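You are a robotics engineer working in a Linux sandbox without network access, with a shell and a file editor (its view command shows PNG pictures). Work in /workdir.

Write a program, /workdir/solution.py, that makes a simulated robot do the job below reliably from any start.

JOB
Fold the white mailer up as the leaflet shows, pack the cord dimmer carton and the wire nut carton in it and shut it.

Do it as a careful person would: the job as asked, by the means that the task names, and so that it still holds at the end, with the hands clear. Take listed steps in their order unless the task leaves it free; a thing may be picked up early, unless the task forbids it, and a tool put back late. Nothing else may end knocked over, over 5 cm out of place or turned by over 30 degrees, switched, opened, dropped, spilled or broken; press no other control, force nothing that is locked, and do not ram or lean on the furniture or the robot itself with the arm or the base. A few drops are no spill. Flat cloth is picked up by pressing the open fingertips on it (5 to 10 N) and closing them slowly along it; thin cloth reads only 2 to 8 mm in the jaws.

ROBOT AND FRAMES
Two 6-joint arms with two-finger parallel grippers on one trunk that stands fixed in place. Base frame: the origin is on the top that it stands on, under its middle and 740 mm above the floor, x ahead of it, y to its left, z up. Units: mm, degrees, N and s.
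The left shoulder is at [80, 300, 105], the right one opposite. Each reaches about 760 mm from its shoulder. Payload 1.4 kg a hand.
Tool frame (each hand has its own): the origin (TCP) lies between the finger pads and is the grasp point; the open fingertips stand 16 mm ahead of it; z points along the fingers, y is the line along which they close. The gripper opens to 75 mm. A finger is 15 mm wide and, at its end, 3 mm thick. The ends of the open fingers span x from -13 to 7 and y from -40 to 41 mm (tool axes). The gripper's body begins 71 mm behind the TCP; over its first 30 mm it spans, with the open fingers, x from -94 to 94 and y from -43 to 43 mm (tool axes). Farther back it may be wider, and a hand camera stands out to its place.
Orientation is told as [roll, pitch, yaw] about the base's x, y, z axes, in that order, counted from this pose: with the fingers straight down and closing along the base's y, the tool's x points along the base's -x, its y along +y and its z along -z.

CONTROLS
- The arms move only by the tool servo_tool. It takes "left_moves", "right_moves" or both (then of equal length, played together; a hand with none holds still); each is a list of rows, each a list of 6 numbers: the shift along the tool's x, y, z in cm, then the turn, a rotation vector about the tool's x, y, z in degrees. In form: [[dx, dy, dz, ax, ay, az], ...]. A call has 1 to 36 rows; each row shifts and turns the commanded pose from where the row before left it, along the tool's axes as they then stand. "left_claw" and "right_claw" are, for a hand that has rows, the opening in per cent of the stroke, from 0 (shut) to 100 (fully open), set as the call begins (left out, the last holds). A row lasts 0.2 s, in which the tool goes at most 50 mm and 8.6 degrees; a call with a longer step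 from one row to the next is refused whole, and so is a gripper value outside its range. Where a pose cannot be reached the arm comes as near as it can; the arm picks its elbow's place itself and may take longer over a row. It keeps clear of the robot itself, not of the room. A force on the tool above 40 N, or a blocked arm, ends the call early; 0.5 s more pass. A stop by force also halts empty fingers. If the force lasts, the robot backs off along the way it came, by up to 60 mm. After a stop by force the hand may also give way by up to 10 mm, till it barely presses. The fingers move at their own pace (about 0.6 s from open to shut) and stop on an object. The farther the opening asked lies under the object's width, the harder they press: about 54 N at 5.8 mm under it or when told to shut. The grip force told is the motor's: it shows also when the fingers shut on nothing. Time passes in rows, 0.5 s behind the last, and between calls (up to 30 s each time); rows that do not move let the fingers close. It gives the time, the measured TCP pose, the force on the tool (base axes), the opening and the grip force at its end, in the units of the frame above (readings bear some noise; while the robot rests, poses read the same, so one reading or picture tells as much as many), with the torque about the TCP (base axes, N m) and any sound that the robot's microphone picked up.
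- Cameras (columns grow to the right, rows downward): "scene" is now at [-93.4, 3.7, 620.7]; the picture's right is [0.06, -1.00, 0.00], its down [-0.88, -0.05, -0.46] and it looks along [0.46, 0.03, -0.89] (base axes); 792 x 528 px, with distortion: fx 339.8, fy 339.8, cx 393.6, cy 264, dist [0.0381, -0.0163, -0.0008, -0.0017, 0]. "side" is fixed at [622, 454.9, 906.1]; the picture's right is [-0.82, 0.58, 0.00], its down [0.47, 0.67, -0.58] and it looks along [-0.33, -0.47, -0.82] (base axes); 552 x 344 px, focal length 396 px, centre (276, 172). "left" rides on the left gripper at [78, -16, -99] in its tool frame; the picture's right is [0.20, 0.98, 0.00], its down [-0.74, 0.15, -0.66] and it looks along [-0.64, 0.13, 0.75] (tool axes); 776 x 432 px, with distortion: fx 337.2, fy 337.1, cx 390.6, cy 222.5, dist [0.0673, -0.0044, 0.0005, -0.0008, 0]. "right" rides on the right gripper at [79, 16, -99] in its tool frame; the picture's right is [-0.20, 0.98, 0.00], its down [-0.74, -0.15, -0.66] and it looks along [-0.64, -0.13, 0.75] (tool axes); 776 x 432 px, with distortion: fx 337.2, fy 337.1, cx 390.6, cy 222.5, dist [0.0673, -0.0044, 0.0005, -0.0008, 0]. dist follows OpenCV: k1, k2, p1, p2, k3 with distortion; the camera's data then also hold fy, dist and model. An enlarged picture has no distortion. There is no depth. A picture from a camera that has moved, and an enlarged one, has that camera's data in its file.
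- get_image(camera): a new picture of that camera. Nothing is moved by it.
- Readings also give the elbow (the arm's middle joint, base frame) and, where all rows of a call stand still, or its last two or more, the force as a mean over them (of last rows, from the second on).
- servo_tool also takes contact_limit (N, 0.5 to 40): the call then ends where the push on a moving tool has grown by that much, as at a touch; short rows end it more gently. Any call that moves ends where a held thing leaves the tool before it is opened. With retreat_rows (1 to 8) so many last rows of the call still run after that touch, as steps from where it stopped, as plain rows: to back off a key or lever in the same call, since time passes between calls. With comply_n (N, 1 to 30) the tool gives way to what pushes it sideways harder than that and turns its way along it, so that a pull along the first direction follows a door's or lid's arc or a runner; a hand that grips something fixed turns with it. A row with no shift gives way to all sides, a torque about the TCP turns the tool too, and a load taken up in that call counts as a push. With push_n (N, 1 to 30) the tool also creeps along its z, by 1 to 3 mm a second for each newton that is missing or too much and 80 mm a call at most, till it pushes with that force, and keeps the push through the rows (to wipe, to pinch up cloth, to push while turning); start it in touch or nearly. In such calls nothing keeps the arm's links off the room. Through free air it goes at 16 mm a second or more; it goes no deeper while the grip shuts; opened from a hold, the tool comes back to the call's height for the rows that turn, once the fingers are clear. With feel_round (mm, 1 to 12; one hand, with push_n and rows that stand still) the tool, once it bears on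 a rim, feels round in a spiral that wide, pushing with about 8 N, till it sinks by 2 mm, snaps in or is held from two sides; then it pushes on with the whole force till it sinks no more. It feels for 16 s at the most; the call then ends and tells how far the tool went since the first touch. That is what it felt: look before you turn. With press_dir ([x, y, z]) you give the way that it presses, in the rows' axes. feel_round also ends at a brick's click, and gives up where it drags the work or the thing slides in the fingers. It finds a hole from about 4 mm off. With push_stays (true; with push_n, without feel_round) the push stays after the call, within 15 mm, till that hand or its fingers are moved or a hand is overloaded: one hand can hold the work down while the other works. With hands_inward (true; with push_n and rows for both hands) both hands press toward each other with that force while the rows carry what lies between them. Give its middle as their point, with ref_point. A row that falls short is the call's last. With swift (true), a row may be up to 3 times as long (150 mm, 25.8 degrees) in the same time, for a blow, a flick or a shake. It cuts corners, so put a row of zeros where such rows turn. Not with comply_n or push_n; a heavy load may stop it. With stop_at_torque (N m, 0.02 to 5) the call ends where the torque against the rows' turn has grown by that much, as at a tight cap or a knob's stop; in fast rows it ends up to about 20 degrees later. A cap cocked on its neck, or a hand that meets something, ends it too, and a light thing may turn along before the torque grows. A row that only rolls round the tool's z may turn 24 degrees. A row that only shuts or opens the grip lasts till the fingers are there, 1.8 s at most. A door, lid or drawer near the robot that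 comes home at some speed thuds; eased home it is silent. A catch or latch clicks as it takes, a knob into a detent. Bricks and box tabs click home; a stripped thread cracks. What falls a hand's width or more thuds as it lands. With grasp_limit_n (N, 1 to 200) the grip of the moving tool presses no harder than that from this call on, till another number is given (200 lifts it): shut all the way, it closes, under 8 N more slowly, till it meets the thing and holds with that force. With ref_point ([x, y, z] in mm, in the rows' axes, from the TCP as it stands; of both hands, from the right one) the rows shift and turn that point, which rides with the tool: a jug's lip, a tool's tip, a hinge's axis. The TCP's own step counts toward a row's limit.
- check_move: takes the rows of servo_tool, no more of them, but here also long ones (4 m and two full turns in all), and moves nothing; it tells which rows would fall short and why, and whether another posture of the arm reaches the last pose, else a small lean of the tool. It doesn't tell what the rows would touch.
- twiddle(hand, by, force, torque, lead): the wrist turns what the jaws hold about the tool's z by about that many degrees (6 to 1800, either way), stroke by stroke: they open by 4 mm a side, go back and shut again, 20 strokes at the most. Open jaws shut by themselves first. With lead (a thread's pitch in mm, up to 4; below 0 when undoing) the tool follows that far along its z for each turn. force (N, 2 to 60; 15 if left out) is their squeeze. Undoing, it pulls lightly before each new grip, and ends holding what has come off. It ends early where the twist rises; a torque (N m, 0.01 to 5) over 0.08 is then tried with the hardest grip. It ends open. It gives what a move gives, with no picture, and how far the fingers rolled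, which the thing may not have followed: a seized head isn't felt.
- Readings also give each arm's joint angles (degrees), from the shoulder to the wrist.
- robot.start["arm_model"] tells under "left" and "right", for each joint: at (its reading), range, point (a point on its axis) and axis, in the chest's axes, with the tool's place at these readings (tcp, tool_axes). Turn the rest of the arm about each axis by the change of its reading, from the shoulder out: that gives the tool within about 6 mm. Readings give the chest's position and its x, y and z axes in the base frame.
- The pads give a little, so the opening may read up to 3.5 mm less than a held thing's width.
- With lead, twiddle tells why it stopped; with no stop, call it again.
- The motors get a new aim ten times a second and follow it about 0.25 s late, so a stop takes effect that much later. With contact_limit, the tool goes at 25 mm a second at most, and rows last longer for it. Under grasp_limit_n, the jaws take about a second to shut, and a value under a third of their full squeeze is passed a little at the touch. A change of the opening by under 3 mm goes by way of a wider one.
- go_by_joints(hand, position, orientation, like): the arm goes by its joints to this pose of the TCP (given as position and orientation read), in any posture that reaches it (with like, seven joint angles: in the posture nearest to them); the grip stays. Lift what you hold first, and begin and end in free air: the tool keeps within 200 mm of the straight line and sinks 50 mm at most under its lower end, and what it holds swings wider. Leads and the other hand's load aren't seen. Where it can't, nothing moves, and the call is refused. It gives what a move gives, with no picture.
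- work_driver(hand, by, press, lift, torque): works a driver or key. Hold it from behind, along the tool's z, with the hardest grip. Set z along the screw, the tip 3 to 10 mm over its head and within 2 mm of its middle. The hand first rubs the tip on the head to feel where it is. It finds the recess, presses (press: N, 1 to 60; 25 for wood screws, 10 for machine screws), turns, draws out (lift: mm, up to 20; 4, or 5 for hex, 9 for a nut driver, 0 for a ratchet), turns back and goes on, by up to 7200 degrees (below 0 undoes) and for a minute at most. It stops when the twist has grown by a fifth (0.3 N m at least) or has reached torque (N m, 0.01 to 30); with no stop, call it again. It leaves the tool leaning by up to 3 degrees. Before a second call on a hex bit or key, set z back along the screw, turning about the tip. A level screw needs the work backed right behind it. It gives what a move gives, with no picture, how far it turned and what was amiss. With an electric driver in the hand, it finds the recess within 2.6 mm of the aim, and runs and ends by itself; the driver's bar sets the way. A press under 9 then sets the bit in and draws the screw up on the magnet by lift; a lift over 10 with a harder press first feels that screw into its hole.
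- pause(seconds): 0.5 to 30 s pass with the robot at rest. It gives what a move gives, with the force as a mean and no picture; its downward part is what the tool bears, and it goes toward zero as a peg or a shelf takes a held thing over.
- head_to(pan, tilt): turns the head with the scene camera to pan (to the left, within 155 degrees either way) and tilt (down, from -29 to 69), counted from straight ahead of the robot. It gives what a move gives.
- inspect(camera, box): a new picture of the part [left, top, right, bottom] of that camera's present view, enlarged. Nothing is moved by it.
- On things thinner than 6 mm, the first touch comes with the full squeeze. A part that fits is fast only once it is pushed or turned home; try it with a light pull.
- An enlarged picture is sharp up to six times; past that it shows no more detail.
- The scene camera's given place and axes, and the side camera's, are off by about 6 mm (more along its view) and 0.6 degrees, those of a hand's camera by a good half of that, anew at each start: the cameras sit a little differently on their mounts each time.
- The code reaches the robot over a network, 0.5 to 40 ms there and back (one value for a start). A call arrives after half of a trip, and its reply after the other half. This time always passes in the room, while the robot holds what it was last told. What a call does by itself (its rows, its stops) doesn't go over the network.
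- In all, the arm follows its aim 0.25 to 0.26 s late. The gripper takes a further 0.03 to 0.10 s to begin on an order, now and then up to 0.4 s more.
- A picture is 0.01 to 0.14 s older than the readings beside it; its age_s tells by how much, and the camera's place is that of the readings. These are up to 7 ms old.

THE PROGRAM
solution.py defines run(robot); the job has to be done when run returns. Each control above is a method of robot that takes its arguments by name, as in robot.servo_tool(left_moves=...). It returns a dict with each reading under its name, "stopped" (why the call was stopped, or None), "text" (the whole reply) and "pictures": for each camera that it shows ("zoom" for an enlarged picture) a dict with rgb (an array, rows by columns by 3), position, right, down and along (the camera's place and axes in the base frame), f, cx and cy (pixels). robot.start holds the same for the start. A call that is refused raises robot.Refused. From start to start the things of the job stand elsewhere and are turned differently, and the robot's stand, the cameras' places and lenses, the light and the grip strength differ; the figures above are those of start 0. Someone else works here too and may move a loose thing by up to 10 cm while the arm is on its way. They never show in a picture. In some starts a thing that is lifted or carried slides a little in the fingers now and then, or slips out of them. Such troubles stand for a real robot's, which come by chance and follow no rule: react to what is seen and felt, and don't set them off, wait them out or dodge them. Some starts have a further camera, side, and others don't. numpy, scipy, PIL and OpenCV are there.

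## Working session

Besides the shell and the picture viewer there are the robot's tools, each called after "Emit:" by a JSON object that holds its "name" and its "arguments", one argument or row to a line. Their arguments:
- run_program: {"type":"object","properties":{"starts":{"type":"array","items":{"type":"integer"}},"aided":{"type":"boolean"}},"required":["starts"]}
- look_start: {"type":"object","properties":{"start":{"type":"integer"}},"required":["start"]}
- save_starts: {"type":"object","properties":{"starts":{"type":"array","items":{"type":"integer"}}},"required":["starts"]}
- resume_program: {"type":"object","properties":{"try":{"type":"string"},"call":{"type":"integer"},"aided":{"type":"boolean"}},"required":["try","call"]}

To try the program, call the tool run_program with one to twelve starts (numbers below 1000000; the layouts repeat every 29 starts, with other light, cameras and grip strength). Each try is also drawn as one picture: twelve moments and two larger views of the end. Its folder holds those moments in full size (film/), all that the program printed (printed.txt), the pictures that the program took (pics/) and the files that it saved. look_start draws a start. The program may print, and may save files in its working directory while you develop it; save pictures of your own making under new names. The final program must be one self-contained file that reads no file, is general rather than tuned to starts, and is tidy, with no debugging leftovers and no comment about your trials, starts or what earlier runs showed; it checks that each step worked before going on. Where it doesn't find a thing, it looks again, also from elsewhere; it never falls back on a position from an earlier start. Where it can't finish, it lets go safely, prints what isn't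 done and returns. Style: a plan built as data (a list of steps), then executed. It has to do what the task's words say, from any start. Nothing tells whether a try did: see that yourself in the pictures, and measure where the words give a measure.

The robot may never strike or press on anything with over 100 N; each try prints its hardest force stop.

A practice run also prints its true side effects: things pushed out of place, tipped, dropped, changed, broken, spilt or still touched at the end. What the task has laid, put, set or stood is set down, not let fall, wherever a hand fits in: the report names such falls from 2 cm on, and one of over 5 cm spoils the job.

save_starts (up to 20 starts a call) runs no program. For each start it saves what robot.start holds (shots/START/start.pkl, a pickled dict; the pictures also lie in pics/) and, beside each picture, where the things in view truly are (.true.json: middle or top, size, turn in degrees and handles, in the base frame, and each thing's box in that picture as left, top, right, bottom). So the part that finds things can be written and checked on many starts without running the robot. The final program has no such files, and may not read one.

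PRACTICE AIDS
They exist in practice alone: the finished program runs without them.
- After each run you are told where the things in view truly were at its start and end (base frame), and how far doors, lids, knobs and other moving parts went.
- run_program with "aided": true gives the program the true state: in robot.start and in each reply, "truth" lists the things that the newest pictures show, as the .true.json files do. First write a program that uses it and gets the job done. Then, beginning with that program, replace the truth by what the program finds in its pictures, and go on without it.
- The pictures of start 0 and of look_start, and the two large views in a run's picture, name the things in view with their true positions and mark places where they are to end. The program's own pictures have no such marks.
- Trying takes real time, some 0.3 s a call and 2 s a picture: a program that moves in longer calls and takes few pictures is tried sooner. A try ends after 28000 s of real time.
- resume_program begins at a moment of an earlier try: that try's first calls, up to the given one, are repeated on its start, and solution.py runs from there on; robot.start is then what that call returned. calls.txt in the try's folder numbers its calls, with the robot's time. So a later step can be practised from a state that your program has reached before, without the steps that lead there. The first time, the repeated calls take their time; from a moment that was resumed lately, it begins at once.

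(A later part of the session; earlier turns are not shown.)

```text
truly, at the start (base frame, mm): white mailer middle [200.0, -68.0, 2.0], turned 111.0 degrees; cord dimmer carton middle [230.0, 364.0, 9.0], turned 42.0 degrees; white mailer inside top [197.0, -69.0, 3.0], turned 111.0 degrees; wire nut carton middle [180.0, -417.0, 9.0], turned -84.0 degrees; white mailer left inner wall middle [269.0, -244.0, 2.0], turned to -0.0 degrees (shut 90.0, open 0.0); white mailer right front ear middle [238.0, 62.0, 2.0], turned to -0.0 degrees (shut 90.0, open 0.0); white mailer left wall top middle [256.0, -212.0, 2.0], turned to -0.0 degrees (shut 90.0, open 0.0); white mailer left back ear middle [163.0, -198.0, 2.0], turned to 0.0 degrees (shut 90.0, open 0.0); white mailer left lid wing middle [83.0, -221.0, 2.0], turned to 0.0 degrees (shut 90.0, open 0.0); white mailer left outer wall middle [244.0, -180.0, 2.0], turned to -0.0 degrees (shut 90.0, open 0.0); white mailer right inner wall middle [132.0, 108.0, 2.0], turned to -0.0 degrees (shut 90.0, open 0.0); white mailer right wall top middle [145.0, 77.0, 2.0], turned to -0.0 degrees (shut 90.0, open 0.0); white mailer right outer wall middle [157.0, 44.0, 2.0], turned to -0.0 degrees (shut 90.0, open 0.0); white mailer front wall middle [278.0, -38.0, 2.0], turned to 0.0 degrees (shut 90.0, open 0.0); white mailer left front ear middle [315.0, -139.0, 2.0], turned to -0.0 degrees (shut 90.0, open 0.0); yellow t-shirt middle [50.0, 528.0, 35.0], its own corners (two of the hem, then the upper outer ends) [[77.0, 486.0, 1.0], [40.0, 526.0, 1.0], [77.0, 641.0, 1.0], [86.0, 558.0, 1.0]], the middle of its top edge [71.0, 560.0, 58.0], 16% lying open
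truly, at the end (base frame, mm): white mailer middle [303.0, 2.0, 2.0], turned -90.0 degrees; cord dimmer carton middle [300.0, 3.0, 12.0], turned -90.0 degrees; wire nut carton middle [301.0, 1.0, 30.0], turned 90.0 degrees; white mailer left wall top middle [303.0, 87.0, 64.0], turned to 91.3 degrees (shut 90.0, open 0.0); white mailer right wall top middle [304.0, -83.0, 64.0], turned to 94.9 degrees (shut 90.0, open 0.0); white mailer left outer wall middle [303.0, 90.0, 33.0], turned to 89.6 degrees (shut 90.0, open 0.0); white mailer left front ear middle [272.0, 87.0, 33.0], turned to 89.4 degrees (shut 90.0, open 0.0); white mailer right outer wall middle [304.0, -87.0, 33.0], turned to 89.6 degrees (shut 90.0, open 0.0); white mailer right front ear middle [273.0, -84.0, 33.0], turned to 89.4 degrees (shut 90.0, open 0.0); white mailer left inner wall middle [303.0, 83.0, 34.0], turned to 88.1 degrees (shut 90.0, open 0.0); white mailer left lid wing middle [305.0, 79.0, 39.0], turned to 90.1 degrees (shut 90.0, open 0.0); white mailer right inner wall middle [304.0, -80.0, 33.0], turned to 85.0 degrees (shut 90.0, open 0.0); white mailer left back ear middle [331.0, 87.0, 31.0], turned to 89.5 degrees (shut 90.0, open 0.0); white mailer right lid wing middle [305.0, -75.0, 39.0], turned to 90.4 degrees (shut 90.0, open 0.0); white mailer right back ear middle [332.0, -83.0, 31.0], turned to 89.5 degrees (shut 90.0, open 0.0); white mailer lid middle [304.0, 2.0, 62.0], turned to 91.4 degrees (shut 90.0, open 0.0)
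truly, parts that move: white mailer left inner wall turns from 90 (shut) to 0 (open) degrees: -0 at the start, -0 to 109.9 on the way, 88.1 at the end; white mailer right front ear turns from 90 (shut) to 0 (open) degrees: -0 at the start, -47.2 to 148.6 on the way, 89.4 at the end; white mailer left wall top turns from 90 (shut) to 0 (open) degrees: -0 at the start, -0.7 to 98.7 on the way, 91.3 at the end; white mailer left back ear turns from 90 (shut) to 0 (open) degrees: 0 at the start, 0 to 147.8 on the way, 89.5 at the end; white mailer left lid wing turns from 90 (shut) to 0 (open) degrees: 0 at the start, -1.6 to 172 on the way, 90.1 at the end; white mailer left outer wall turns from 90 (shut) to 0 (open) degrees: -0 at the start, -1.9 to 90.4 on the way, 89.6 at the end; white mailer right inner wall turns from 90 (shut) to 0 (open) degrees: -0 at the start, -0 to 110.5 on the way, 85 at the end; white mailer right wall top turns from 90 (shut) to 0 (open) degrees: -0 at the start, -0.7 to 98.7 on the way, 94.9 at the end
pack the cord dimmer carton: stopped in row 18 (left hand): the held thing left the tool; the commanded pose is now the measured one; trying again
The mailer is folded, packed and shut.

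start 255: the program ran to its end; ended at 718 s after 408 calls; force stops 0; side effects: none; picture: runs/098_start255/film.png
truly, at the start (base frame, mm): white mailer middle [194.0, 94.0, 2.0], turned 125.0 degrees; cord dimmer carton middle [275.0, 500.0, 9.0], turned 148.0 degrees; white mailer inside top [191.0, 92.0, 3.0], turned 125.0 degrees; wire nut carton middle [189.0, -220.0, 9.0], turned 80.0 degrees; yellow t-shirt middle [0.0, 678.0, 35.0], its own corners (two of the hem, then the upper outer ends) [[27.0, 636.0, 1.0], [-10.0, 676.0, 1.0], [27.0, 791.0, 1.0], [36.0, 708.0, 1.0]], the middle of its top edge [21.0, 710.0, 58.0], 16% lying open; white mailer left inner wall middle [303.0, -60.0, 2.0], turned to -0.0 degrees (shut 90.0, open 0.0); white mailer left wall top middle [284.0, -32.0, 2.0], turned to -0.0 degrees (shut 90.0, open 0.0); white mailer right inner wall middle [85.0, 248.0, 2.0], turned to -0.0 degrees (shut 90.0, open 0.0); white mailer right front ear middle [199.0, 229.0, 2.0], turned to -0.0 degrees (shut 90.0, open 0.0); white mailer left outer wall middle [263.0, -4.0, 2.0], turned to -0.0 degrees (shut 90.0, open 0.0); white mailer right wall top middle [105.0, 221.0, 2.0], turned to -0.0 degrees (shut 90.0, open 0.0); white mailer left back ear middle [190.0, -41.0, 2.0], turned to 0.0 degrees (shut 90.0, open 0.0); white mailer right outer wall middle [125.0, 192.0, 2.0], turned to -0.0 degrees (shut 90.0, open 0.0); white mailer left lid wing middle [118.0, -82.0, 2.0], turned to 0.0 degrees (shut 90.0, open 0.0); white mailer left front ear middle [323.0, 54.0, 2.0], turned to -0.0 degrees (shut 90.0, open 0.0); white mailer front wall middle [262.0, 142.0, 2.0], turned to 0.0 degrees (shut 90.0, open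 0.0)
truly, at the end (base frame, mm): white mailer middle [281.0, -2.0, 2.0], turned -91.0 degrees; cord dimmer carton middle [275.0, -3.0, 12.0], turned 88.0 degrees; white mailer inside top [285.0, -2.0, 3.0], turned -91.0 degrees; wire nut carton middle [277.0, -3.0, 30.0], turned 88.0 degrees; white mailer left wall top middle [283.0, 83.0, 64.0], turned to 93.1 degrees (shut 90.0, open 0.0); white mailer right wall top middle [279.0, -87.0, 64.0], turned to 94.6 degrees (shut 90.0, open 0.0); white mailer left outer wall middle [283.0, 87.0, 33.0], turned to 89.6 degrees (shut 90.0, open 0.0); white mailer right outer wall middle [279.0, -90.0, 33.0], turned to 89.6 degrees (shut 90.0, open 0.0); white mailer left front ear middle [253.0, 84.0, 33.0], turned to 89.4 degrees (shut 90.0, open 0.0); white mailer right front ear middle [249.0, -86.0, 33.0], turned to 89.4 degrees (shut 90.0, open 0.0); white mailer left inner wall middle [283.0, 80.0, 34.0], turned to 86.2 degrees (shut 90.0, open 0.0); white mailer right inner wall middle [279.0, -83.0, 33.0], turned to 84.7 degrees (shut 90.0, open 0.0); white mailer left lid wing middle [284.0, 75.0, 39.0], turned to 90.3 degrees (shut 90.0, open 0.0); white mailer right lid wing middle [281.0, -78.0, 39.0], turned to 90.8 degrees (shut 90.0, open 0.0); white mailer right back ear middle [307.0, -87.0, 31.0], turned to 89.5 degrees (shut 90.0, open 0.0); white mailer left back ear middle [311.0, 83.0, 31.0], turned to 89.5 degrees (shut 90.0, open 0.0)
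truly, parts that move: white mailer left inner wall turns from 90 (shut) to 0 (open) degrees: -0 at the start, -0.1 to 109.3 on the way, 86.2 at the end; white mailer left wall top turns from 90 (shut) to 0 (open) degrees: -0 at the start, -0.6 to 99.3 on the way, 93.1 at the end; white mailer right inner wall turns from 90 (shut) to 0 (open) degrees: -0 at the start, -0 to 110.5 on the way, 84.7 at the end; white mailer right front ear turns from 90 (shut) to 0 (open) degrees: -0 at the start, -45.7 to 148.6 on the way, 89.4 at the end; white mailer left outer wall turns from 90 (shut) to 0 (open) degrees: -0 at the start, -0.8 to 90.4 on the way, 89.6 at the end; white mailer right wall top turns from 90 (shut) to 0 (open) degrees: -0 at the start, -0.8 to 99.4 on the way, 94.6 at the end; white mailer left back ear turns from 90 (shut) to 0 (open) degrees: 0 at the start, -0.3 to 146.3 on the way, 89.5 at the end; white mailer right outer wall turns from 90 (shut) to 0 (open) degrees: -0 at the start, -4.6 to 90.4 on the way, 89.6 at the end
pack the cord dimmer carton: the cord dimmer carton is not in the fingers; trying again
The mailer is folded, packed and shut.
```

```bash
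cd /workdir; tail -22 runs/098_start253/calls.txt | cut -c1-420; echo; ls runs/098_start253 runs/098_start253/pics | tail -12; echo; awk '{print $0}' runs/098_start293/calls.txt | grep -v check_move | cut -c1-150 | sed -n '40,110p'
```

```text
48 73.3 s servo_tool
49 73.3 s get_image
50 84.8 s servo_tool
51 84.9 s check_move
52 87.1 s servo_tool
53 87.1 s get_image
54 87.2 s check_move
55 88.3 s servo_tool
56 89.7 s servo_tool
57 92.2 s servo_tool
58 92.3 s check_move
59 96.2 s servo_tool
60 97.4 s servo_tool
61 98.7 s servo_tool
62 99.4 s servo_tool
63 100.3 s servo_tool
64 100.3 s check_move
65 100.3 s check_move
66 100.3 s check_move
67 100.3 s check_move
68 101.1 s servo_tool
69 102.1 s servo_tool

049_scene.json
049_scene.png
050_scene.json
050_scene.png
052_scene.json
052_scene.png
054_left.json
054_left.png
057_scene.json
057_scene.png
062_right.json
062_right.png

40 55.3 s servo_tool
41 55.3 s get_image
42 57.0 s servo_tool
43 57.0 s get_image
44 60.0 s servo_tool
45 60.1 s inspect
46 69.0 s servo_tool
47 69.1 s get_image
48 71.1 s servo_tool
49 71.2 s get_image
50 73.5 s servo_tool
51 73.5 s get_image
52 78.6 s servo_tool
53 78.6 s get_image
54 80.0 s servo_tool
55 80.0 s get_image
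56 81.7 s servo_tool
57 81.7 s get_image
58 83.9 s servo_tool
59 84.0 s get_image
60 87.0 s servo_tool
61 87.1 s inspect
62 88.9 s get_image
63 90.8 s servo_tool
64 90.8 s get_image
65 90.9 s get_image
66 91.1 s get_image
67 105.5 s servo_tool
69 108.6 s servo_tool
70 108.7 s get_image
71 109.9 s servo_tool
74 111.0 s servo_tool
75 111.0 s get_image
76 112.2 s servo_tool
78 113.7 s servo_tool
79 113.7 s get_image
81 115.0 s servo_tool
82 116.4 s servo_tool
83 118.9 s servo_tool
451 143.1 s servo_tool
453 144.7 s servo_tool
454 148.3 s servo_tool
455 148.3 s inspect
456 149.3 s get_image
457 163.9 s servo_tool
459 167.9 s servo_tool
460 167.9 s get_image
462 169.2 s servo_tool
463 170.6 s servo_tool
464 173.1 s servo_tool
828 197.1 s servo_tool
830 198.6 s servo_tool
831 202.2 s servo_tool
832 202.2 s inspect
833 203.1 s get_image
834 217.5 s servo_tool
836 221.4 s servo_tool
837 221.4 s get_image
839 222.6 s servo_tool
840 224.1 s servo_tool
841 226.6 s servo_tool
1204 250.2 s servo_tool
1206 251.7 s servo_tool
1207 255.3 s servo_tool
1208 255.3 s inspect
1209 256.2 s get_image
1210 270.6 s servo_tool
1212 274.4 s servo_tool
1213 274.4 s get_image
1215 275.7 s servo_tool
1216 277.1 s servo_tool
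```

View /workdir/runs/098_start253/film.png

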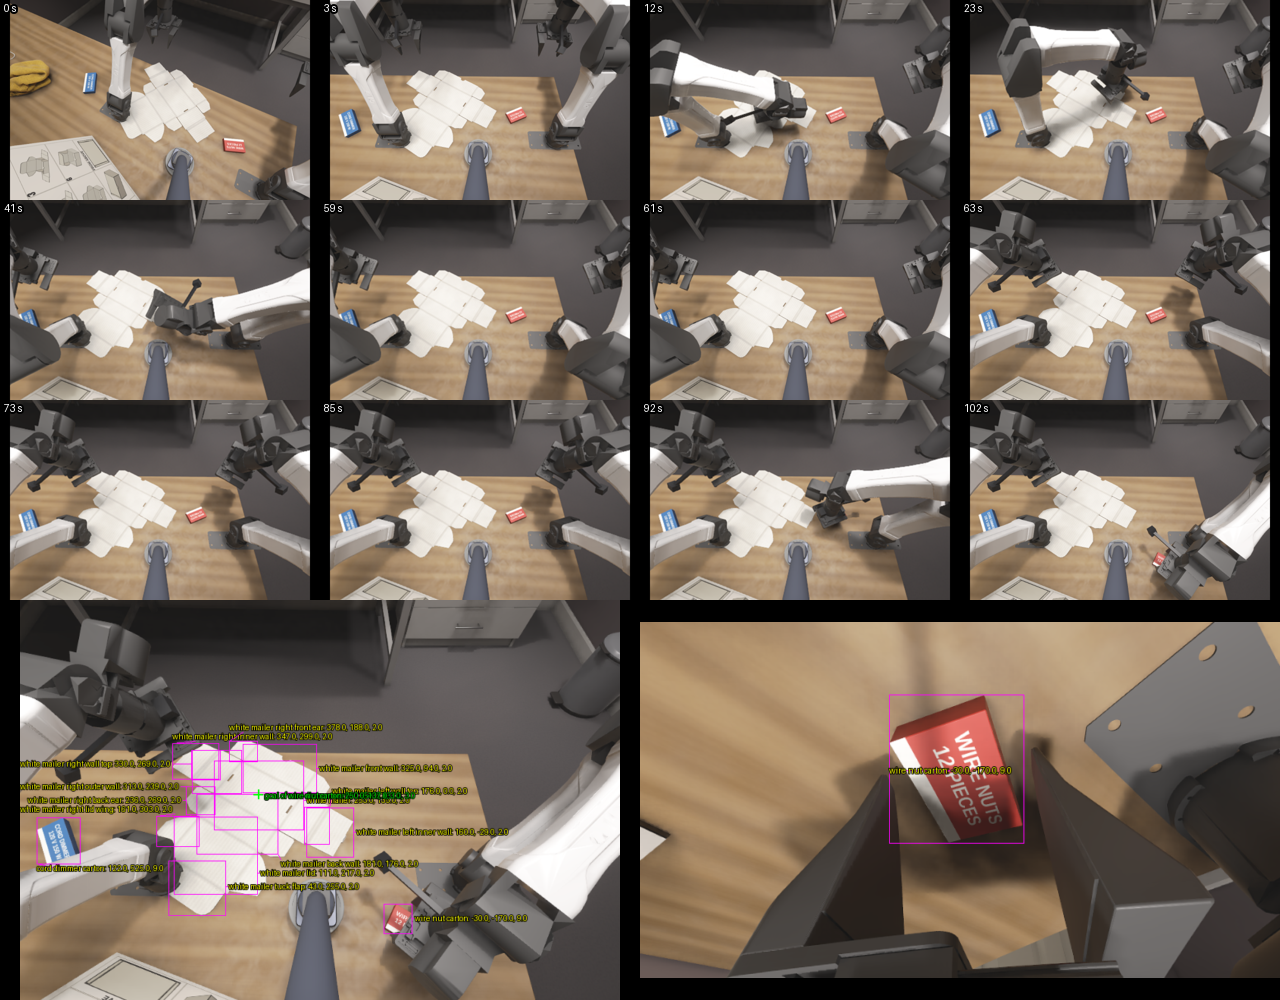

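View /workdir/runs/098_start293/film.png

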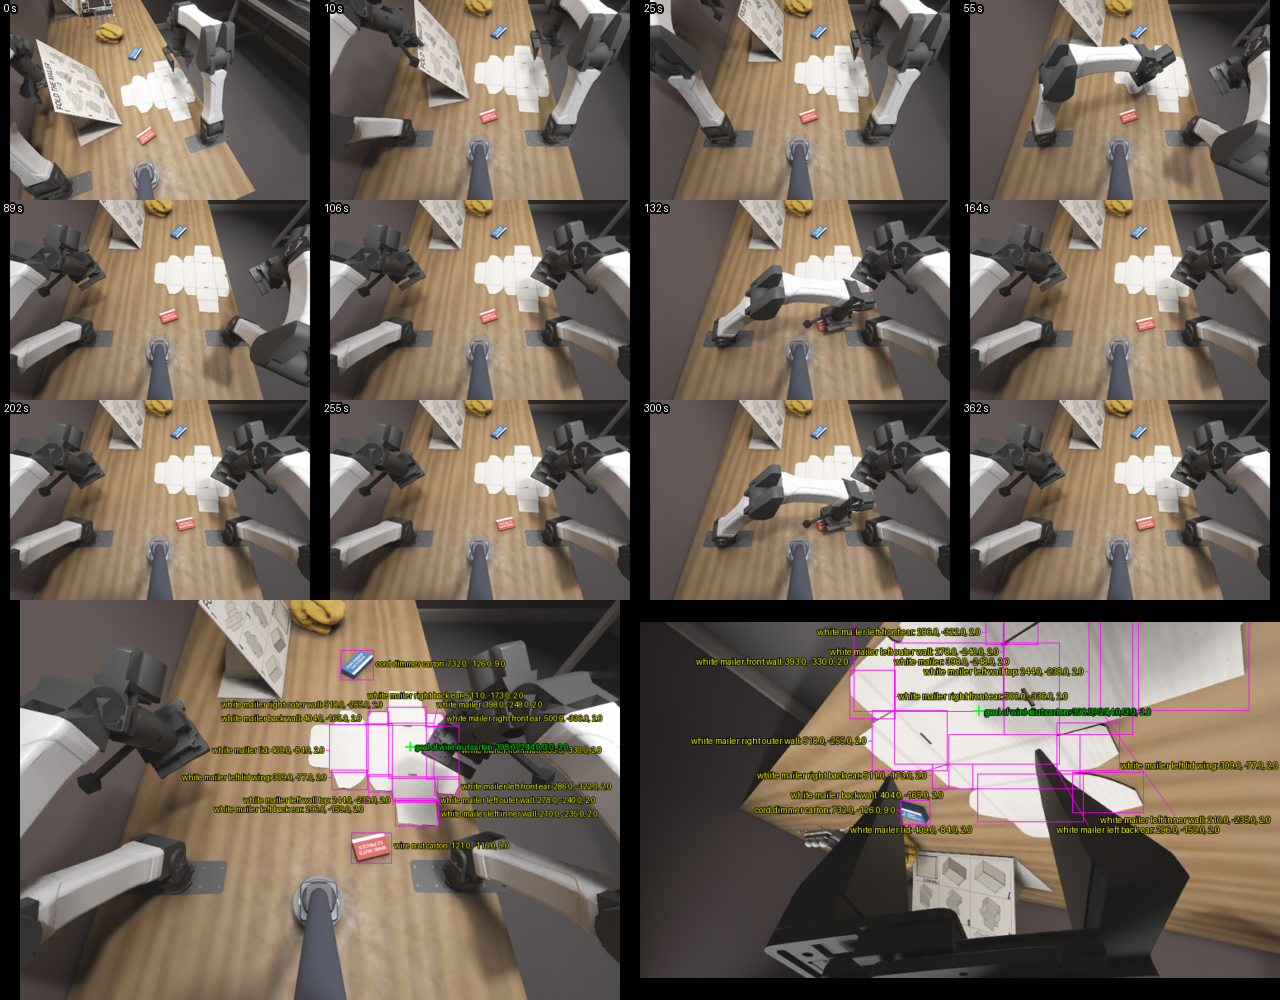

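```bash
cd /workdir && diff -q solution.py bak/solution_098.py; cat src/f_job.py && cat src/g_ready.py
```

```text
# ---------------------------------------------------------------- the robot at its work

Carton = namedtuple('Carton', 'colour size level')
CARTONS = {'cord dimmer carton': Carton('blue', (110, 50, 18), 3), 'wire nut carton': Carton('red', (75, 48, 18), 21)}
Stand = namedtuple('Stand', 'hand own_place place')
HALF_TURN = flat(0, 0, 180)
MAP_CENTRE, MAP_SPAN, MAP_STEP = np.array([150, 0, 0]), 750, 5


def map_cells(points):
    """The columns and rows of these points in the map of the table."""
    return np.round((np.asarray(points)[..., :2] - MAP_CENTRE[:2] + MAP_SPAN) / MAP_STEP).astype('i4')


class Job(Rig):
    """The robot, with what it knows of the mailer, the cartons and the free table top."""

    def __init__(self, robot):
        super().__init__(robot)
        self.calibration = Calibration(self.arm)
        self.box, self.angles = flat(250, 50, 0), Counter()
        self.seen, self.bare = np.zeros((2,) + (2 * MAP_SPAN // MAP_STEP + 1,) * 2, bool)
        self.wide, self.cartons, self.stand = None, {}, None
        self.table_edge, self.home, self.aside = None, None, np.eye(4)

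    def on(self, hand, T):
        """A pose for the left hand at the turned box, or its mirror image for the right one, in the base frame."""
        return self.box @ HALF_TURN @ sided(hand, T)

    def route(self, hand, T):
        """A way through free air, where need be by way of a parking pose."""
        arm = self.arm[hand]
        routes = [[self.goal(hand)] + [arm.parking(swung) for swung in by] + [T] for by in ((), (0,), (45,))]
        routes = [sum(map(arm.between, stops, stops[1:]), stops[:1]) for stops in routes]
        return max(routes, key=lambda route: min(arm.clearance(route), 0))[1:]

    def clears_box(self, path):
        """Whether an open hand on this path keeps clear of the parts of the mailer that stand up."""
        points = each(placed_panels(self.box, self.angles)[RIMS[0]], RIMS[1])
        points = np.insert(points[points[:, 2] > 10], 3, 1, axis=1).T
        return all(((planes @ inv(T) @ points).max(0) > 8).all() for T in path for planes in HAND_HULLS)

    def reach(self, targets, widths=None, **options):
        self.play({hand: self.route(hand, T) for hand, T in targets.items()}, widths, **options)
        for hand in targets:
            if np.greater(gap(read_pose(self.reply, hand), self.aim[hand]), (4, 1.2)).any():
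                self.anchor(hand)

    def park(self, swung=0):
        targets = {h: arm.parking(swung) for h, arm in self.arm.items()
                   if not arm.hemmed_in and gap(self.goal(h), arm.parking(swung))[0] > 15}
        try:
            self.reach(targets)
        except Trouble:
            for hand, T in targets.items():
                self.anchor(hand, T)

    def withdraw(self):
        """Lets go of whatever is held and takes the hands away from the work."""
        for hand in SIDE:
            T = self.now(hand)
            if T[2, 3] < 140:
                with suppress(Trouble):
                    self.go(hand, T, width=max(self.width(hand) + 8, 26), grasp_limit_n=200)
                    ways = [backed(T, 70), raised(backed(T, 35), 40), raised(T, 60), backed(T, 35)]
                    self.go(hand, next((way for way in ways if self.can_follow(hand, line(T, way, 15))), T), mm=15)
        self.park()

    def view(self, camera='scene', points=None):
        """A new picture; one of the scene is enlarged on the points, if any are given."""
        if points is None:
            picture = self.robot.get_image(camera=camera)['pictures'][camera]
        else:
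            uv, size = self.wide.project(points), np.array(self.wide.rgb.shape[1::-1])
            half = min((np.ptp(uv, axis=0) / size).max() + 0.05, 0.98) * size / 2
            middle = np.clip((uv.min(0) + uv.max(0)) / 2, half, size - half)
            box = np.r_[middle - half, middle + half].astype(int).tolist()
            picture = self.robot.inspect(camera=camera, box=box)['pictures']['zoom']
        view = View(picture, self.reply, camera)
        view.pose = self.calibration.camera(*view.sight)
        if camera == 'scene' and points is None:
            self.wide = view
        return view

    def map_table(self, view):
        self.seen |= view.from_above(view.free, MAP_CENTRE, MAP_SPAN, MAP_STEP) > 0.5
        self.bare |= view.from_above(view.bare(), MAP_CENTRE, MAP_SPAN, MAP_STEP) > 0.5

    def table_top(self):
        """The cells of the map that lie within the table's outline."""
        bare = cv2.morphologyEx(self.bare.astype('u1'), cv2.MORPH_OPEN, np.ones((5, 5)))
        return cv2.fillConvexPoly(np.zeros_like(bare), cv2.convexHull(cv2.findNonZero(bare)), 1)

    def close_view(self):
        return self.view(points=np.vstack([apply(self.box, points) for points, _ in card_faces(self.angles)]))

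    def measure(self, view, expected):
        """Fits the mailer's pose and creases to the picture; tells whether it is well seen."""
        def state(x):
            return view.pose, box @ flat(*x[:3]), Counter({**angles, **{c: angles[c] + d for c, d in zip(free, x[3:])}})

        angles, fits = Counter({**self.angles, **expected}), []
        box = shift_onto_edges(view, self.box, angles, 120, 6, range(-28, 29, 4), below=70, every=3)
        box = shift_onto_edges(view, box, angles, 8, 2, range(-3, 4), below=70)
        for wall in ('back', 'front'):
            if angles[wall] and wall not in expected:
                angles[wall] = fold_onto_edges(view, box, angles, wall, angles[wall] - 10, angles[wall] + 10)
        change = {crease: angle - self.angles[crease] for crease, angle in expected.items()}
        for share in (1, 0.5, 0):
            fit = Counter({**angles, **{crease: self.angles[crease] + share * d for crease, d in change.items()}})
            for crease, d in change.items():
                span = 12 + abs(d) * min(share, 1 - share)
                fit[crease] = fold_onto_edges(view, box, fit, crease, fit[crease] - span, fit[crease] + span)
            fits.append(fit)
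        angles = max(fits, key=lambda fit: edge_match(view, box, fit, 2)[0])
        free = [crease for crease in PANELS if crease in expected or angles[crease]]
        spread = [6 if crease in (*expected, 'front', 'back') else 0.6 for crease in free]
        x, _, on_edge = trace(view, state, [5, 5, 2] + spread, (3, 2.5, 2.5))
        seen = on_edge.sum() > 0.5 * len(on_edge) + 20
        self.box, self.angles = state(x)[1], state(x)[2] if seen else self.angles
        return seen

    def look(self, expected=()):
        """Finds how the mailer lies and how far its creases are folded, given those that are expected to have changed."""
        expected, last = dict(expected), self.box
        for swung in (0, 0, 45, 45):
            before = self.box
            if self.measure(self.close_view(), expected) and gap(before, self.box)[0] < 30:
                return
            if gap(before, self.box)[0] < 30 or swung:
                self.park(45)
                self.box = shift_onto_edges(self.view(), last, {**self.angles, **expected}, 160, 8, range(0, 360, 6), every=4)
        self.box = last
        raise Trouble('the mailer is not seen')

    def confirm(self):
        """Makes sure, just before touching it, that the mailer still lies where it was seen."""
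        view = self.close_view()
        found = shift_onto_edges(view, self.box, self.angles, 120, 6, range(-28, 29, 4), every=4)
        found = shift_onto_edges(view, found, self.angles, 8, 2, range(-3, 4))
        here, there = (edge_match(view, box, self.angles, 3)[0] for box in (self.box, found))
        if np.greater(gap(self.box, found), (6, 2.5)).any() and there > here + 25:
            raise Trouble('the mailer was moved')

    def spot(self, view, name, guess, radius):
        """The pose of a carton near `guess`, if the picture shows it there."""
        colour, (length, width, height), _ = CARTONS[name]
        likeness, faces = view.tinted(colour), carton_faces(length, width, height)
        _, place = search(view, likeness, faces, guess, range(0, 360, 15), radius, 4, 12)
        fits = [search(view, likeness, faces, T, range(-12, 13, 2), 6, 1.5, 12)
                for T in (place, place @ flat(0, 0.2 * width, 180))]
        stripe = block(np.linspace(-0.4, 0.4, 9) * length, [-0.4 * width], [height])
        whiteness = [sample(view.rgb.min(2), view.project(apply(T, stripe))[None]).mean() for _, T in fits]
        return fits[np.argmax(whiteness)][1] if max(fits[0][0], fits[1][0]) > 0.1 else None

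    def find_carton(self, name):
        """Where a carton was left; else looks for it from the head, with the arms here and there, then from the hands."""
        if name in self.cartons:
            return self.cartons.pop(name)
        for swung in (0, 45):
            self.park(swung)
            place = self.spot(self.view(), name, flat(*MAP_CENTRE[:2], 0), 720)
            if place is not None:
                return place
        for hand, swung in itertools.product(SIDE, (25, 50, 0, 75)):
            T = sided(hand, turn((60, 300, 0), Z, swung) @ placed((280, 300, 150), leaning(180, 15, 240)))
            if self.arm[hand].room(T) < 0:
                continue
            self.reach({hand: T}, {hand: 75})
            view = self.view(hand)
            self.map_table(view)
            place = self.spot(view, name, level(T), 300)
            if place is not None:
                return place
        raise Trouble('the %s is not seen' % name)


# ---------------------------------------------------------------- getting ready

WORK = flat(280, 0, 30)
EASY_REACH = 500


def find_blank(job):
    for pan, tilt in ((0, 62), (35, 55), (-35, 55)):
        job.reply = job.robot.head_to(pan=pan, tilt=tilt)
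        view = job.view()
        score, job.box = search(view, view.card(), card_faces({}), flat(250, 50, 0), range(0, 360, 6), 380, 6)
        if score > 0.4 and view.bare().mean() > 0.08:
            break
    else:
        raise Trouble('the flat mailer is not seen')
    if gap(job.box, WORK)[0] > 340:
        raise Stuck('the mailer does not lie where both hands can work on it')
    if pan:
        job.reply = job.robot.head_to(pan=0, tilt=62)
    for hand in SIDE:
        job.anchor(hand)


def calibrate(job, count):
    """Takes pictures of the blank until `count` from each hand agree, and fits the robot's errors to them."""
    calibration = job.calibration
    job.park(45)
    calibration.blanks.append([*job.box[:2, 3], yaw_of(job.box)])
    if not calibration.add(job.close_view()):
        raise Trouble('the blank is not well seen')
    agree = calibration.solve()
    for hand in SIDE:
        kept, blank = len(calibration.sightings), flat(*calibration.blanks[-1])
        for T in viewpoints(job.arm[hand], job.arm[OTHER[hand]], blank, count + 2 - agree[hand], len(calibration.blanks)):
            job.travel({hand: T})
            calibration.add(job.view(hand))
        job.park(45)
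        job.box = blank
        job.look()
        if np.greater(gap(job.box, blank), (4, 1.2)).any():
            del calibration.sightings[kept:]
            raise Trouble('the mailer was moved')
        agree = calibration.solve()
    job.wide.pose = calibration.camera(*job.wide.sight)
    if min(agree[hand] for hand in SIDE) < 0.6 * count or not agree['scene']:
        raise Trouble('too few pictures agree')


def survey(job):
    """Maps the table top and chooses a place for the box where all of its floor is borne."""
    for swung in (45, 0):
        job.park(swung)
        job.map_table(job.view())
    column, row = map_cells((0, 0))
    job.table_edge = MAP_STEP * (job.table_top()[row, column:].sum() - 0.5)
    job.home = job.aside @ flat(min(job.table_edge - 58, 285), 0, 180)
    if job.home[0, 3] < 235:
        raise Trouble('the table is too narrow')


def least_under(distances, name, places):
    """For each place of a carton, the least of the map's distances under it."""
    length, width, _ = CARTONS[name].size
    outline = block(np.linspace(-length, length, 5) / 2, np.linspace(-width, width, 3) / 2, [0])
    cells = np.clip(map_cells([apply(place, outline) for place in places]), 0, len(distances) - 1)
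    return distances[cells[..., 1], cells[..., 0]].min(1)


def bare_room(job, name, place):
    """For each cell of the table's map, how far it is from the table's edge and from things other than this carton."""
    bare = cv2.medianBlur((job.bare | ~job.seen).astype('u1'), 5)
    cv2.circle(bare, map_cells(place[:3, 3]).tolist(), int(CARTONS[name].size[0] / 2 + 25) // MAP_STEP, 1, -1)
    for arm in job.arm.values():
        cv2.rectangle(bare, *map_cells([arm.foot - PLATE, arm.foot + PLATE]).tolist(), 0, -1)
    return cv2.distanceTransform(bare & job.table_top(), cv2.DIST_L2, 5) * MAP_STEP


def carton_grips(shift=0, skew=0, lean=0):
    """The two poses, against a carton, of a hand that holds it across its width."""
    return [flat(shift, 0, skew) @ tool((0, 0, 5), s * X, (lean, 0)) for s in (1, -1)]


def grip_room(arm, T):
    """The room that the hand has at this grip, above it and on its way to the box."""
    room = min(arm.room(T), arm.room(raised(T, 55)))
    way = arm.along(raised(T, 25), sided(arm.hand, tool((290, 260, 30), Y))) if room > 0 else []
    return min([room] + [8 + arm.room(P) for P in way])


def choose_grip(job, hand, name, place):
    """The plainest grip that the arm can get to, if any, and whether it is straight: not askew, leaning or off the middle."""
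    ways = itertools.product(np.linspace(-0.3, 0.3, 5) * CARTONS[name].size[0], (0, -30, 30), (0, -12, 12, -22, 22))
    for way in sorted(ways, key=lambda way: np.abs(way).sum()):
        for grip in sorted(carton_grips(*way), key=lambda grip: -grip_room(job.arm[hand], place @ grip)):
            T, above = place @ grip, raised(place @ grip, 55)
            down = line(above, raised(T, -2), 12)
            if job.arm[hand].room(T) > -15 and job.clears_box(down) and job.can_follow(hand, job.route(hand, above) + down):
                return grip, np.allclose(way, 0)
    return None, False


def overreach(arm, place):
    return max(np.linalg.norm(place[:3, 3] - arm.foot) - EASY_REACH, 0)


def draw_out(job, hand, name, place):
    """Draws a carton that lies too near or too far for any grip into the open, under a fingertip. Gives its new place."""
    arm, (length, width, height) = job.arm[hand], CARTONS[name].size
    ways = list(itertools.product((60, 100), range(0, 360, 20)))
    goals = [pose(mm * toward(azimuth)) @ place for mm, azimuth in ways]
    merits = [min(margin, 12) * 4 + min(25, max(grip_room(arm, goal @ grip) for grip in carton_grips()))
              - overreach(arm, goal) / 2
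              for goal, margin in zip(goals, least_under(bare_room(job, name, place), name, goals))]
    points = apply(place, np.vstack([block((20 - length / 2, length / 2 - 20), [0], [height]),
                                     block((15 - length / 2, length / 2 - 15), (15 - width / 2, width / 2 - 15), [height])]))
    job.grip(hand, 0)
    for k in np.argsort(merits)[::-1][:4]:
        mm, azimuth = ways[k]
        touches = [poking(point, Z, leaning(azimuth, tilt, spin))
                   for point in points for tilt in (20, 35, 40) for spin in range(0, 360, 30)]
        for T in sorted(touches, key=lambda T: -min(arm.room(T), 12))[:10]:
            path = line(T, pose(mm * toward(azimuth)) @ T, 15)
            if job.can_follow(hand, job.route(hand, backed(T, 48)) + [raised(P, -4) for P in [T] + path]):
                job.reach({hand: backed(T, 48)})
                job.go(hand, backed(T, 10), T, mm=16)
                job.go(hand, arm.loaded(T, -10 * Z), *[arm.loaded(P, 3 * toward(azimuth) - 10 * Z) for P in path], mm=17)
                job.go(hand, path[-1], backed(path[-1], 48))
                return goals[k]
    raise Trouble('the arm cannot get at the %s' % name)


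def by_nearness(place):
    return sorted(SIDE, key=lambda hand: -SIDE[hand] * place[1, 3])


def take(job, hand, name, place):
    """Grips a carton, after a look from close by. Gives the grip and whether that is straight."""
    for _ in range(5):
        job.grip(hand, 75)
        grip, straight = choose_grip(job, hand, name, place)
        if grip is None:
            place = draw_out(job, hand, name, place)
            continue
        job.reach({hand: raised(place @ grip, 55)})
        seen = job.spot(job.view(hand), name, place, 130)
        if seen is None:
            raise Trouble('the %s is gone' % name)
        seen = min(seen, seen @ HALF_TURN, key=lambda T: gap(place, T)[1])
        there, place = np.less(gap(place, seen), (20, 15)).all(), seen
        if there and job.can_follow(hand, [raised(place @ grip, z) for z in (35, 25, 12, 0)]):
            job.go(hand, raised(place @ grip, 35), raised(place @ grip, 22), mm=20)
            job.lower(hand, place @ grip)
            job.grip(hand, 0, 22)
            if -5 < job.width(hand) - CARTONS[name].size[1] < (5 if straight else 22):
                return grip, straight
            break
    raise Trouble('the %s is not in the fingers' % name)


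def carrying_way(job, hand, goals, height):
    """A way at this height to the first of the goals that the arm can get to, or None."""
    arm, lifted = job.arm[hand], raised(job.goal(hand), height)
    ways = ([lifted] + arm.along(lifted, raised(T, height), bulge) for T in goals if arm.room(T) > 5 for bulge in (0, 50, 100))
    return next((way for way in ways if min(map(arm.room, way)) > -15 and job.clears_box(way[1:])
                 and job.can_follow(hand, way + [raised(way[-1], -height)])), None)


def set_down(job, name, hand, grip, spots):
    """Carries the held carton to the first of the spots that the arm can get to, and lets go of it there."""
    way = carrying_way(job, hand, (spot @ K @ grip for spot in spots for K in (np.eye(4), HALF_TURN)), 16)
    if way is None:
        raise Trouble('there is no free place for the %s' % name)
    goal = raised(way[-1], -16)
    job.play({hand: way}, strict=True)
    job.lower(hand, raised(goal, -1))
    job.grip(hand, job.width(hand) + 14)
    job.go(hand, raised(goal, 55))
    job.cartons[name] = level(goal @ inv(grip))


def needed_room(job):
    """For each cell of the table's map, how far it is from where the blank or a hand will pass."""
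    free = np.ones(job.seen.shape, 'u1')
    for K in [job.box] + line(job.box, WORK, 15, 4):
        for points, _ in card_faces({}):
            cv2.fillConvexPoly(free, map_cells(apply(K, points)), 0)
    for middle in (job.home[:2, 3], (310, 0)):
        cv2.circle(free, map_cells(middle).tolist(), 230 // MAP_STEP, 0, -1)
    cv2.fillConvexPoly(free, cv2.convexHull(map_cells(apply(job.home, block((-45, 30), (-275, 275), [0])))), 0)
    return cv2.distanceTransform(free, cv2.DIST_L2, 5) * MAP_STEP


def free_places(job, arm, name, place):
    """Places for a carton that are out of the way and from which it can be taken again, the best first."""
    grid = itertools.product(range(-30, 460, 10), range(120, 560, 10), range(0, 180, 15))
    spots = np.array([flat(x, y * SIDE[arm.hand], yaw)
                      for x, y, yaw in grid if x < 330 or y > 300 and x < job.table_edge - 100])
    margins = least_under(np.minimum(bare_room(job, name, place), needed_room(job)), name, spots)
    merits = np.minimum(margins, 30) - np.linalg.norm(spots[:, :3, 3] - place[:3, 3], axis=1) / 40
    return (spots[k] for k in np.argsort(-merits)
            if margins[k] > 6 and any(grip_room(arm, spots[k] @ grip) > 12 for grip in carton_grips()))


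def put_aside(job, name, place):
    for hand in by_nearness(place):
        spots = list(itertools.islice(free_places(job, job.arm[hand], name, place), 150))
        if spots:
            grip, _ = take(job, hand, name, place)
            set_down(job, name, hand, grip, spots)
            return
    raise Trouble('there is no free place for the %s' % name)


def clear_away(job, name):
    """Moves a carton aside if it lies in the way of the folding."""
    place = job.find_carton(name)
    if least_under(needed_room(job), name, [place]) > 12:
        job.cartons[name] = place
    else:
        put_aside(job, name, place)


def bring_near(job, name):
    """Fetches a carton that lies far out, before the box hides it."""
    place = job.find_carton(name)
    hand = by_nearness(place)[0]
    if not overreach(job.arm[hand], place):
        job.cartons[name] = place
        return
    survey(job)
    for _ in range(3):
        if overreach(job.arm[hand], place) > 30:
            draw_out(job, hand, name, place)
            place = job.find_carton(name)
    put_aside(job, name, place)


def press_points(job, path):
    """For both hands, a pose on the blank that has room all along its path; None if there is no such pair."""
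    stages, options = path[::max(1, len(path) // 3)] + path[-1:], {}
    points = (0, 118), (0, 180), (82, 108), (85, 55), (-85, 108), (-85, 55), (-170, 55), (-245, -30)
    for hand, arm in job.arm.items():
        options[hand] = []
        for point, spin in itertools.product(points, range(0, 360, 30)):
            T = sided(hand, tool((*point, 3), toward(spin)))
            room = min(arm.room(P) for P in [K @ T for K in stages] + [raised(K @ T, 50) for K in (path[0], path[-1])])
            if room > 0 and (path[-1] @ T)[0, 3] < min(job.table_edge - 15, 345):
                options[hand].append((min(room, 25) - abs(spin - 180) / 40 - abs(point[0]) / 40, T))
    pairs = [(a + b, {'left': A, 'right': B}) for (a, A), (b, B) in itertools.product(*options.values())
             if cdist(apply(A, HAND), apply(B, HAND)).min() > 100 and gap(A, B)[0] > 200]
    return max(pairs, key=lambda pair: pair[0], default=(0, None))[1]


def draw_blank(job):
    """Draws the blank under both hands' fingertips to where it is folded; by stages, if they cannot follow it all the way."""
    for _ in range(6):
        job.look()
        if np.less(gap(job.box, WORK), (14, 5)).all():
            return
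        way = [job.box] + line(job.box, WORK, 12, 3)
        for stages in (1, 2, 3):
            path = way[:len(way) // stages + 1]
            holds = press_points(job, path)
            if holds:
                break
        else:
            raise Trouble('the hands cannot both reach the blank')
        job.reach({h: raised(job.box @ T, 50) for h, T in holds.items()}, {h: 30 for h in SIDE})
        job.confirm()
        job.go_both({h: raised(job.box @ T, 8) for h, T in holds.items()})
        job.go_both({h: raised(job.box @ T, -3.5) for h, T in holds.items()}, mm=6)
        sink = {h: np.clip(3.5 + (16 - job.reply[h + '_ft_force'][2]) / 4, 1.5, 6) for h in SIDE}
        job.steer({h: [raised(K @ T, -sink[h]) for K in path] for h, T in holds.items()}, (1, 1, 0))
        job.box = path[-1]
        job.go_both({h: raised(job.box @ T, -sink[h]) for h, T in holds.items()})
        job.go_both({h: raised(job.box @ T, 50) for h, T in holds.items()})
        job.park(45)
    raise Trouble('the blank does not follow the fingers')
```

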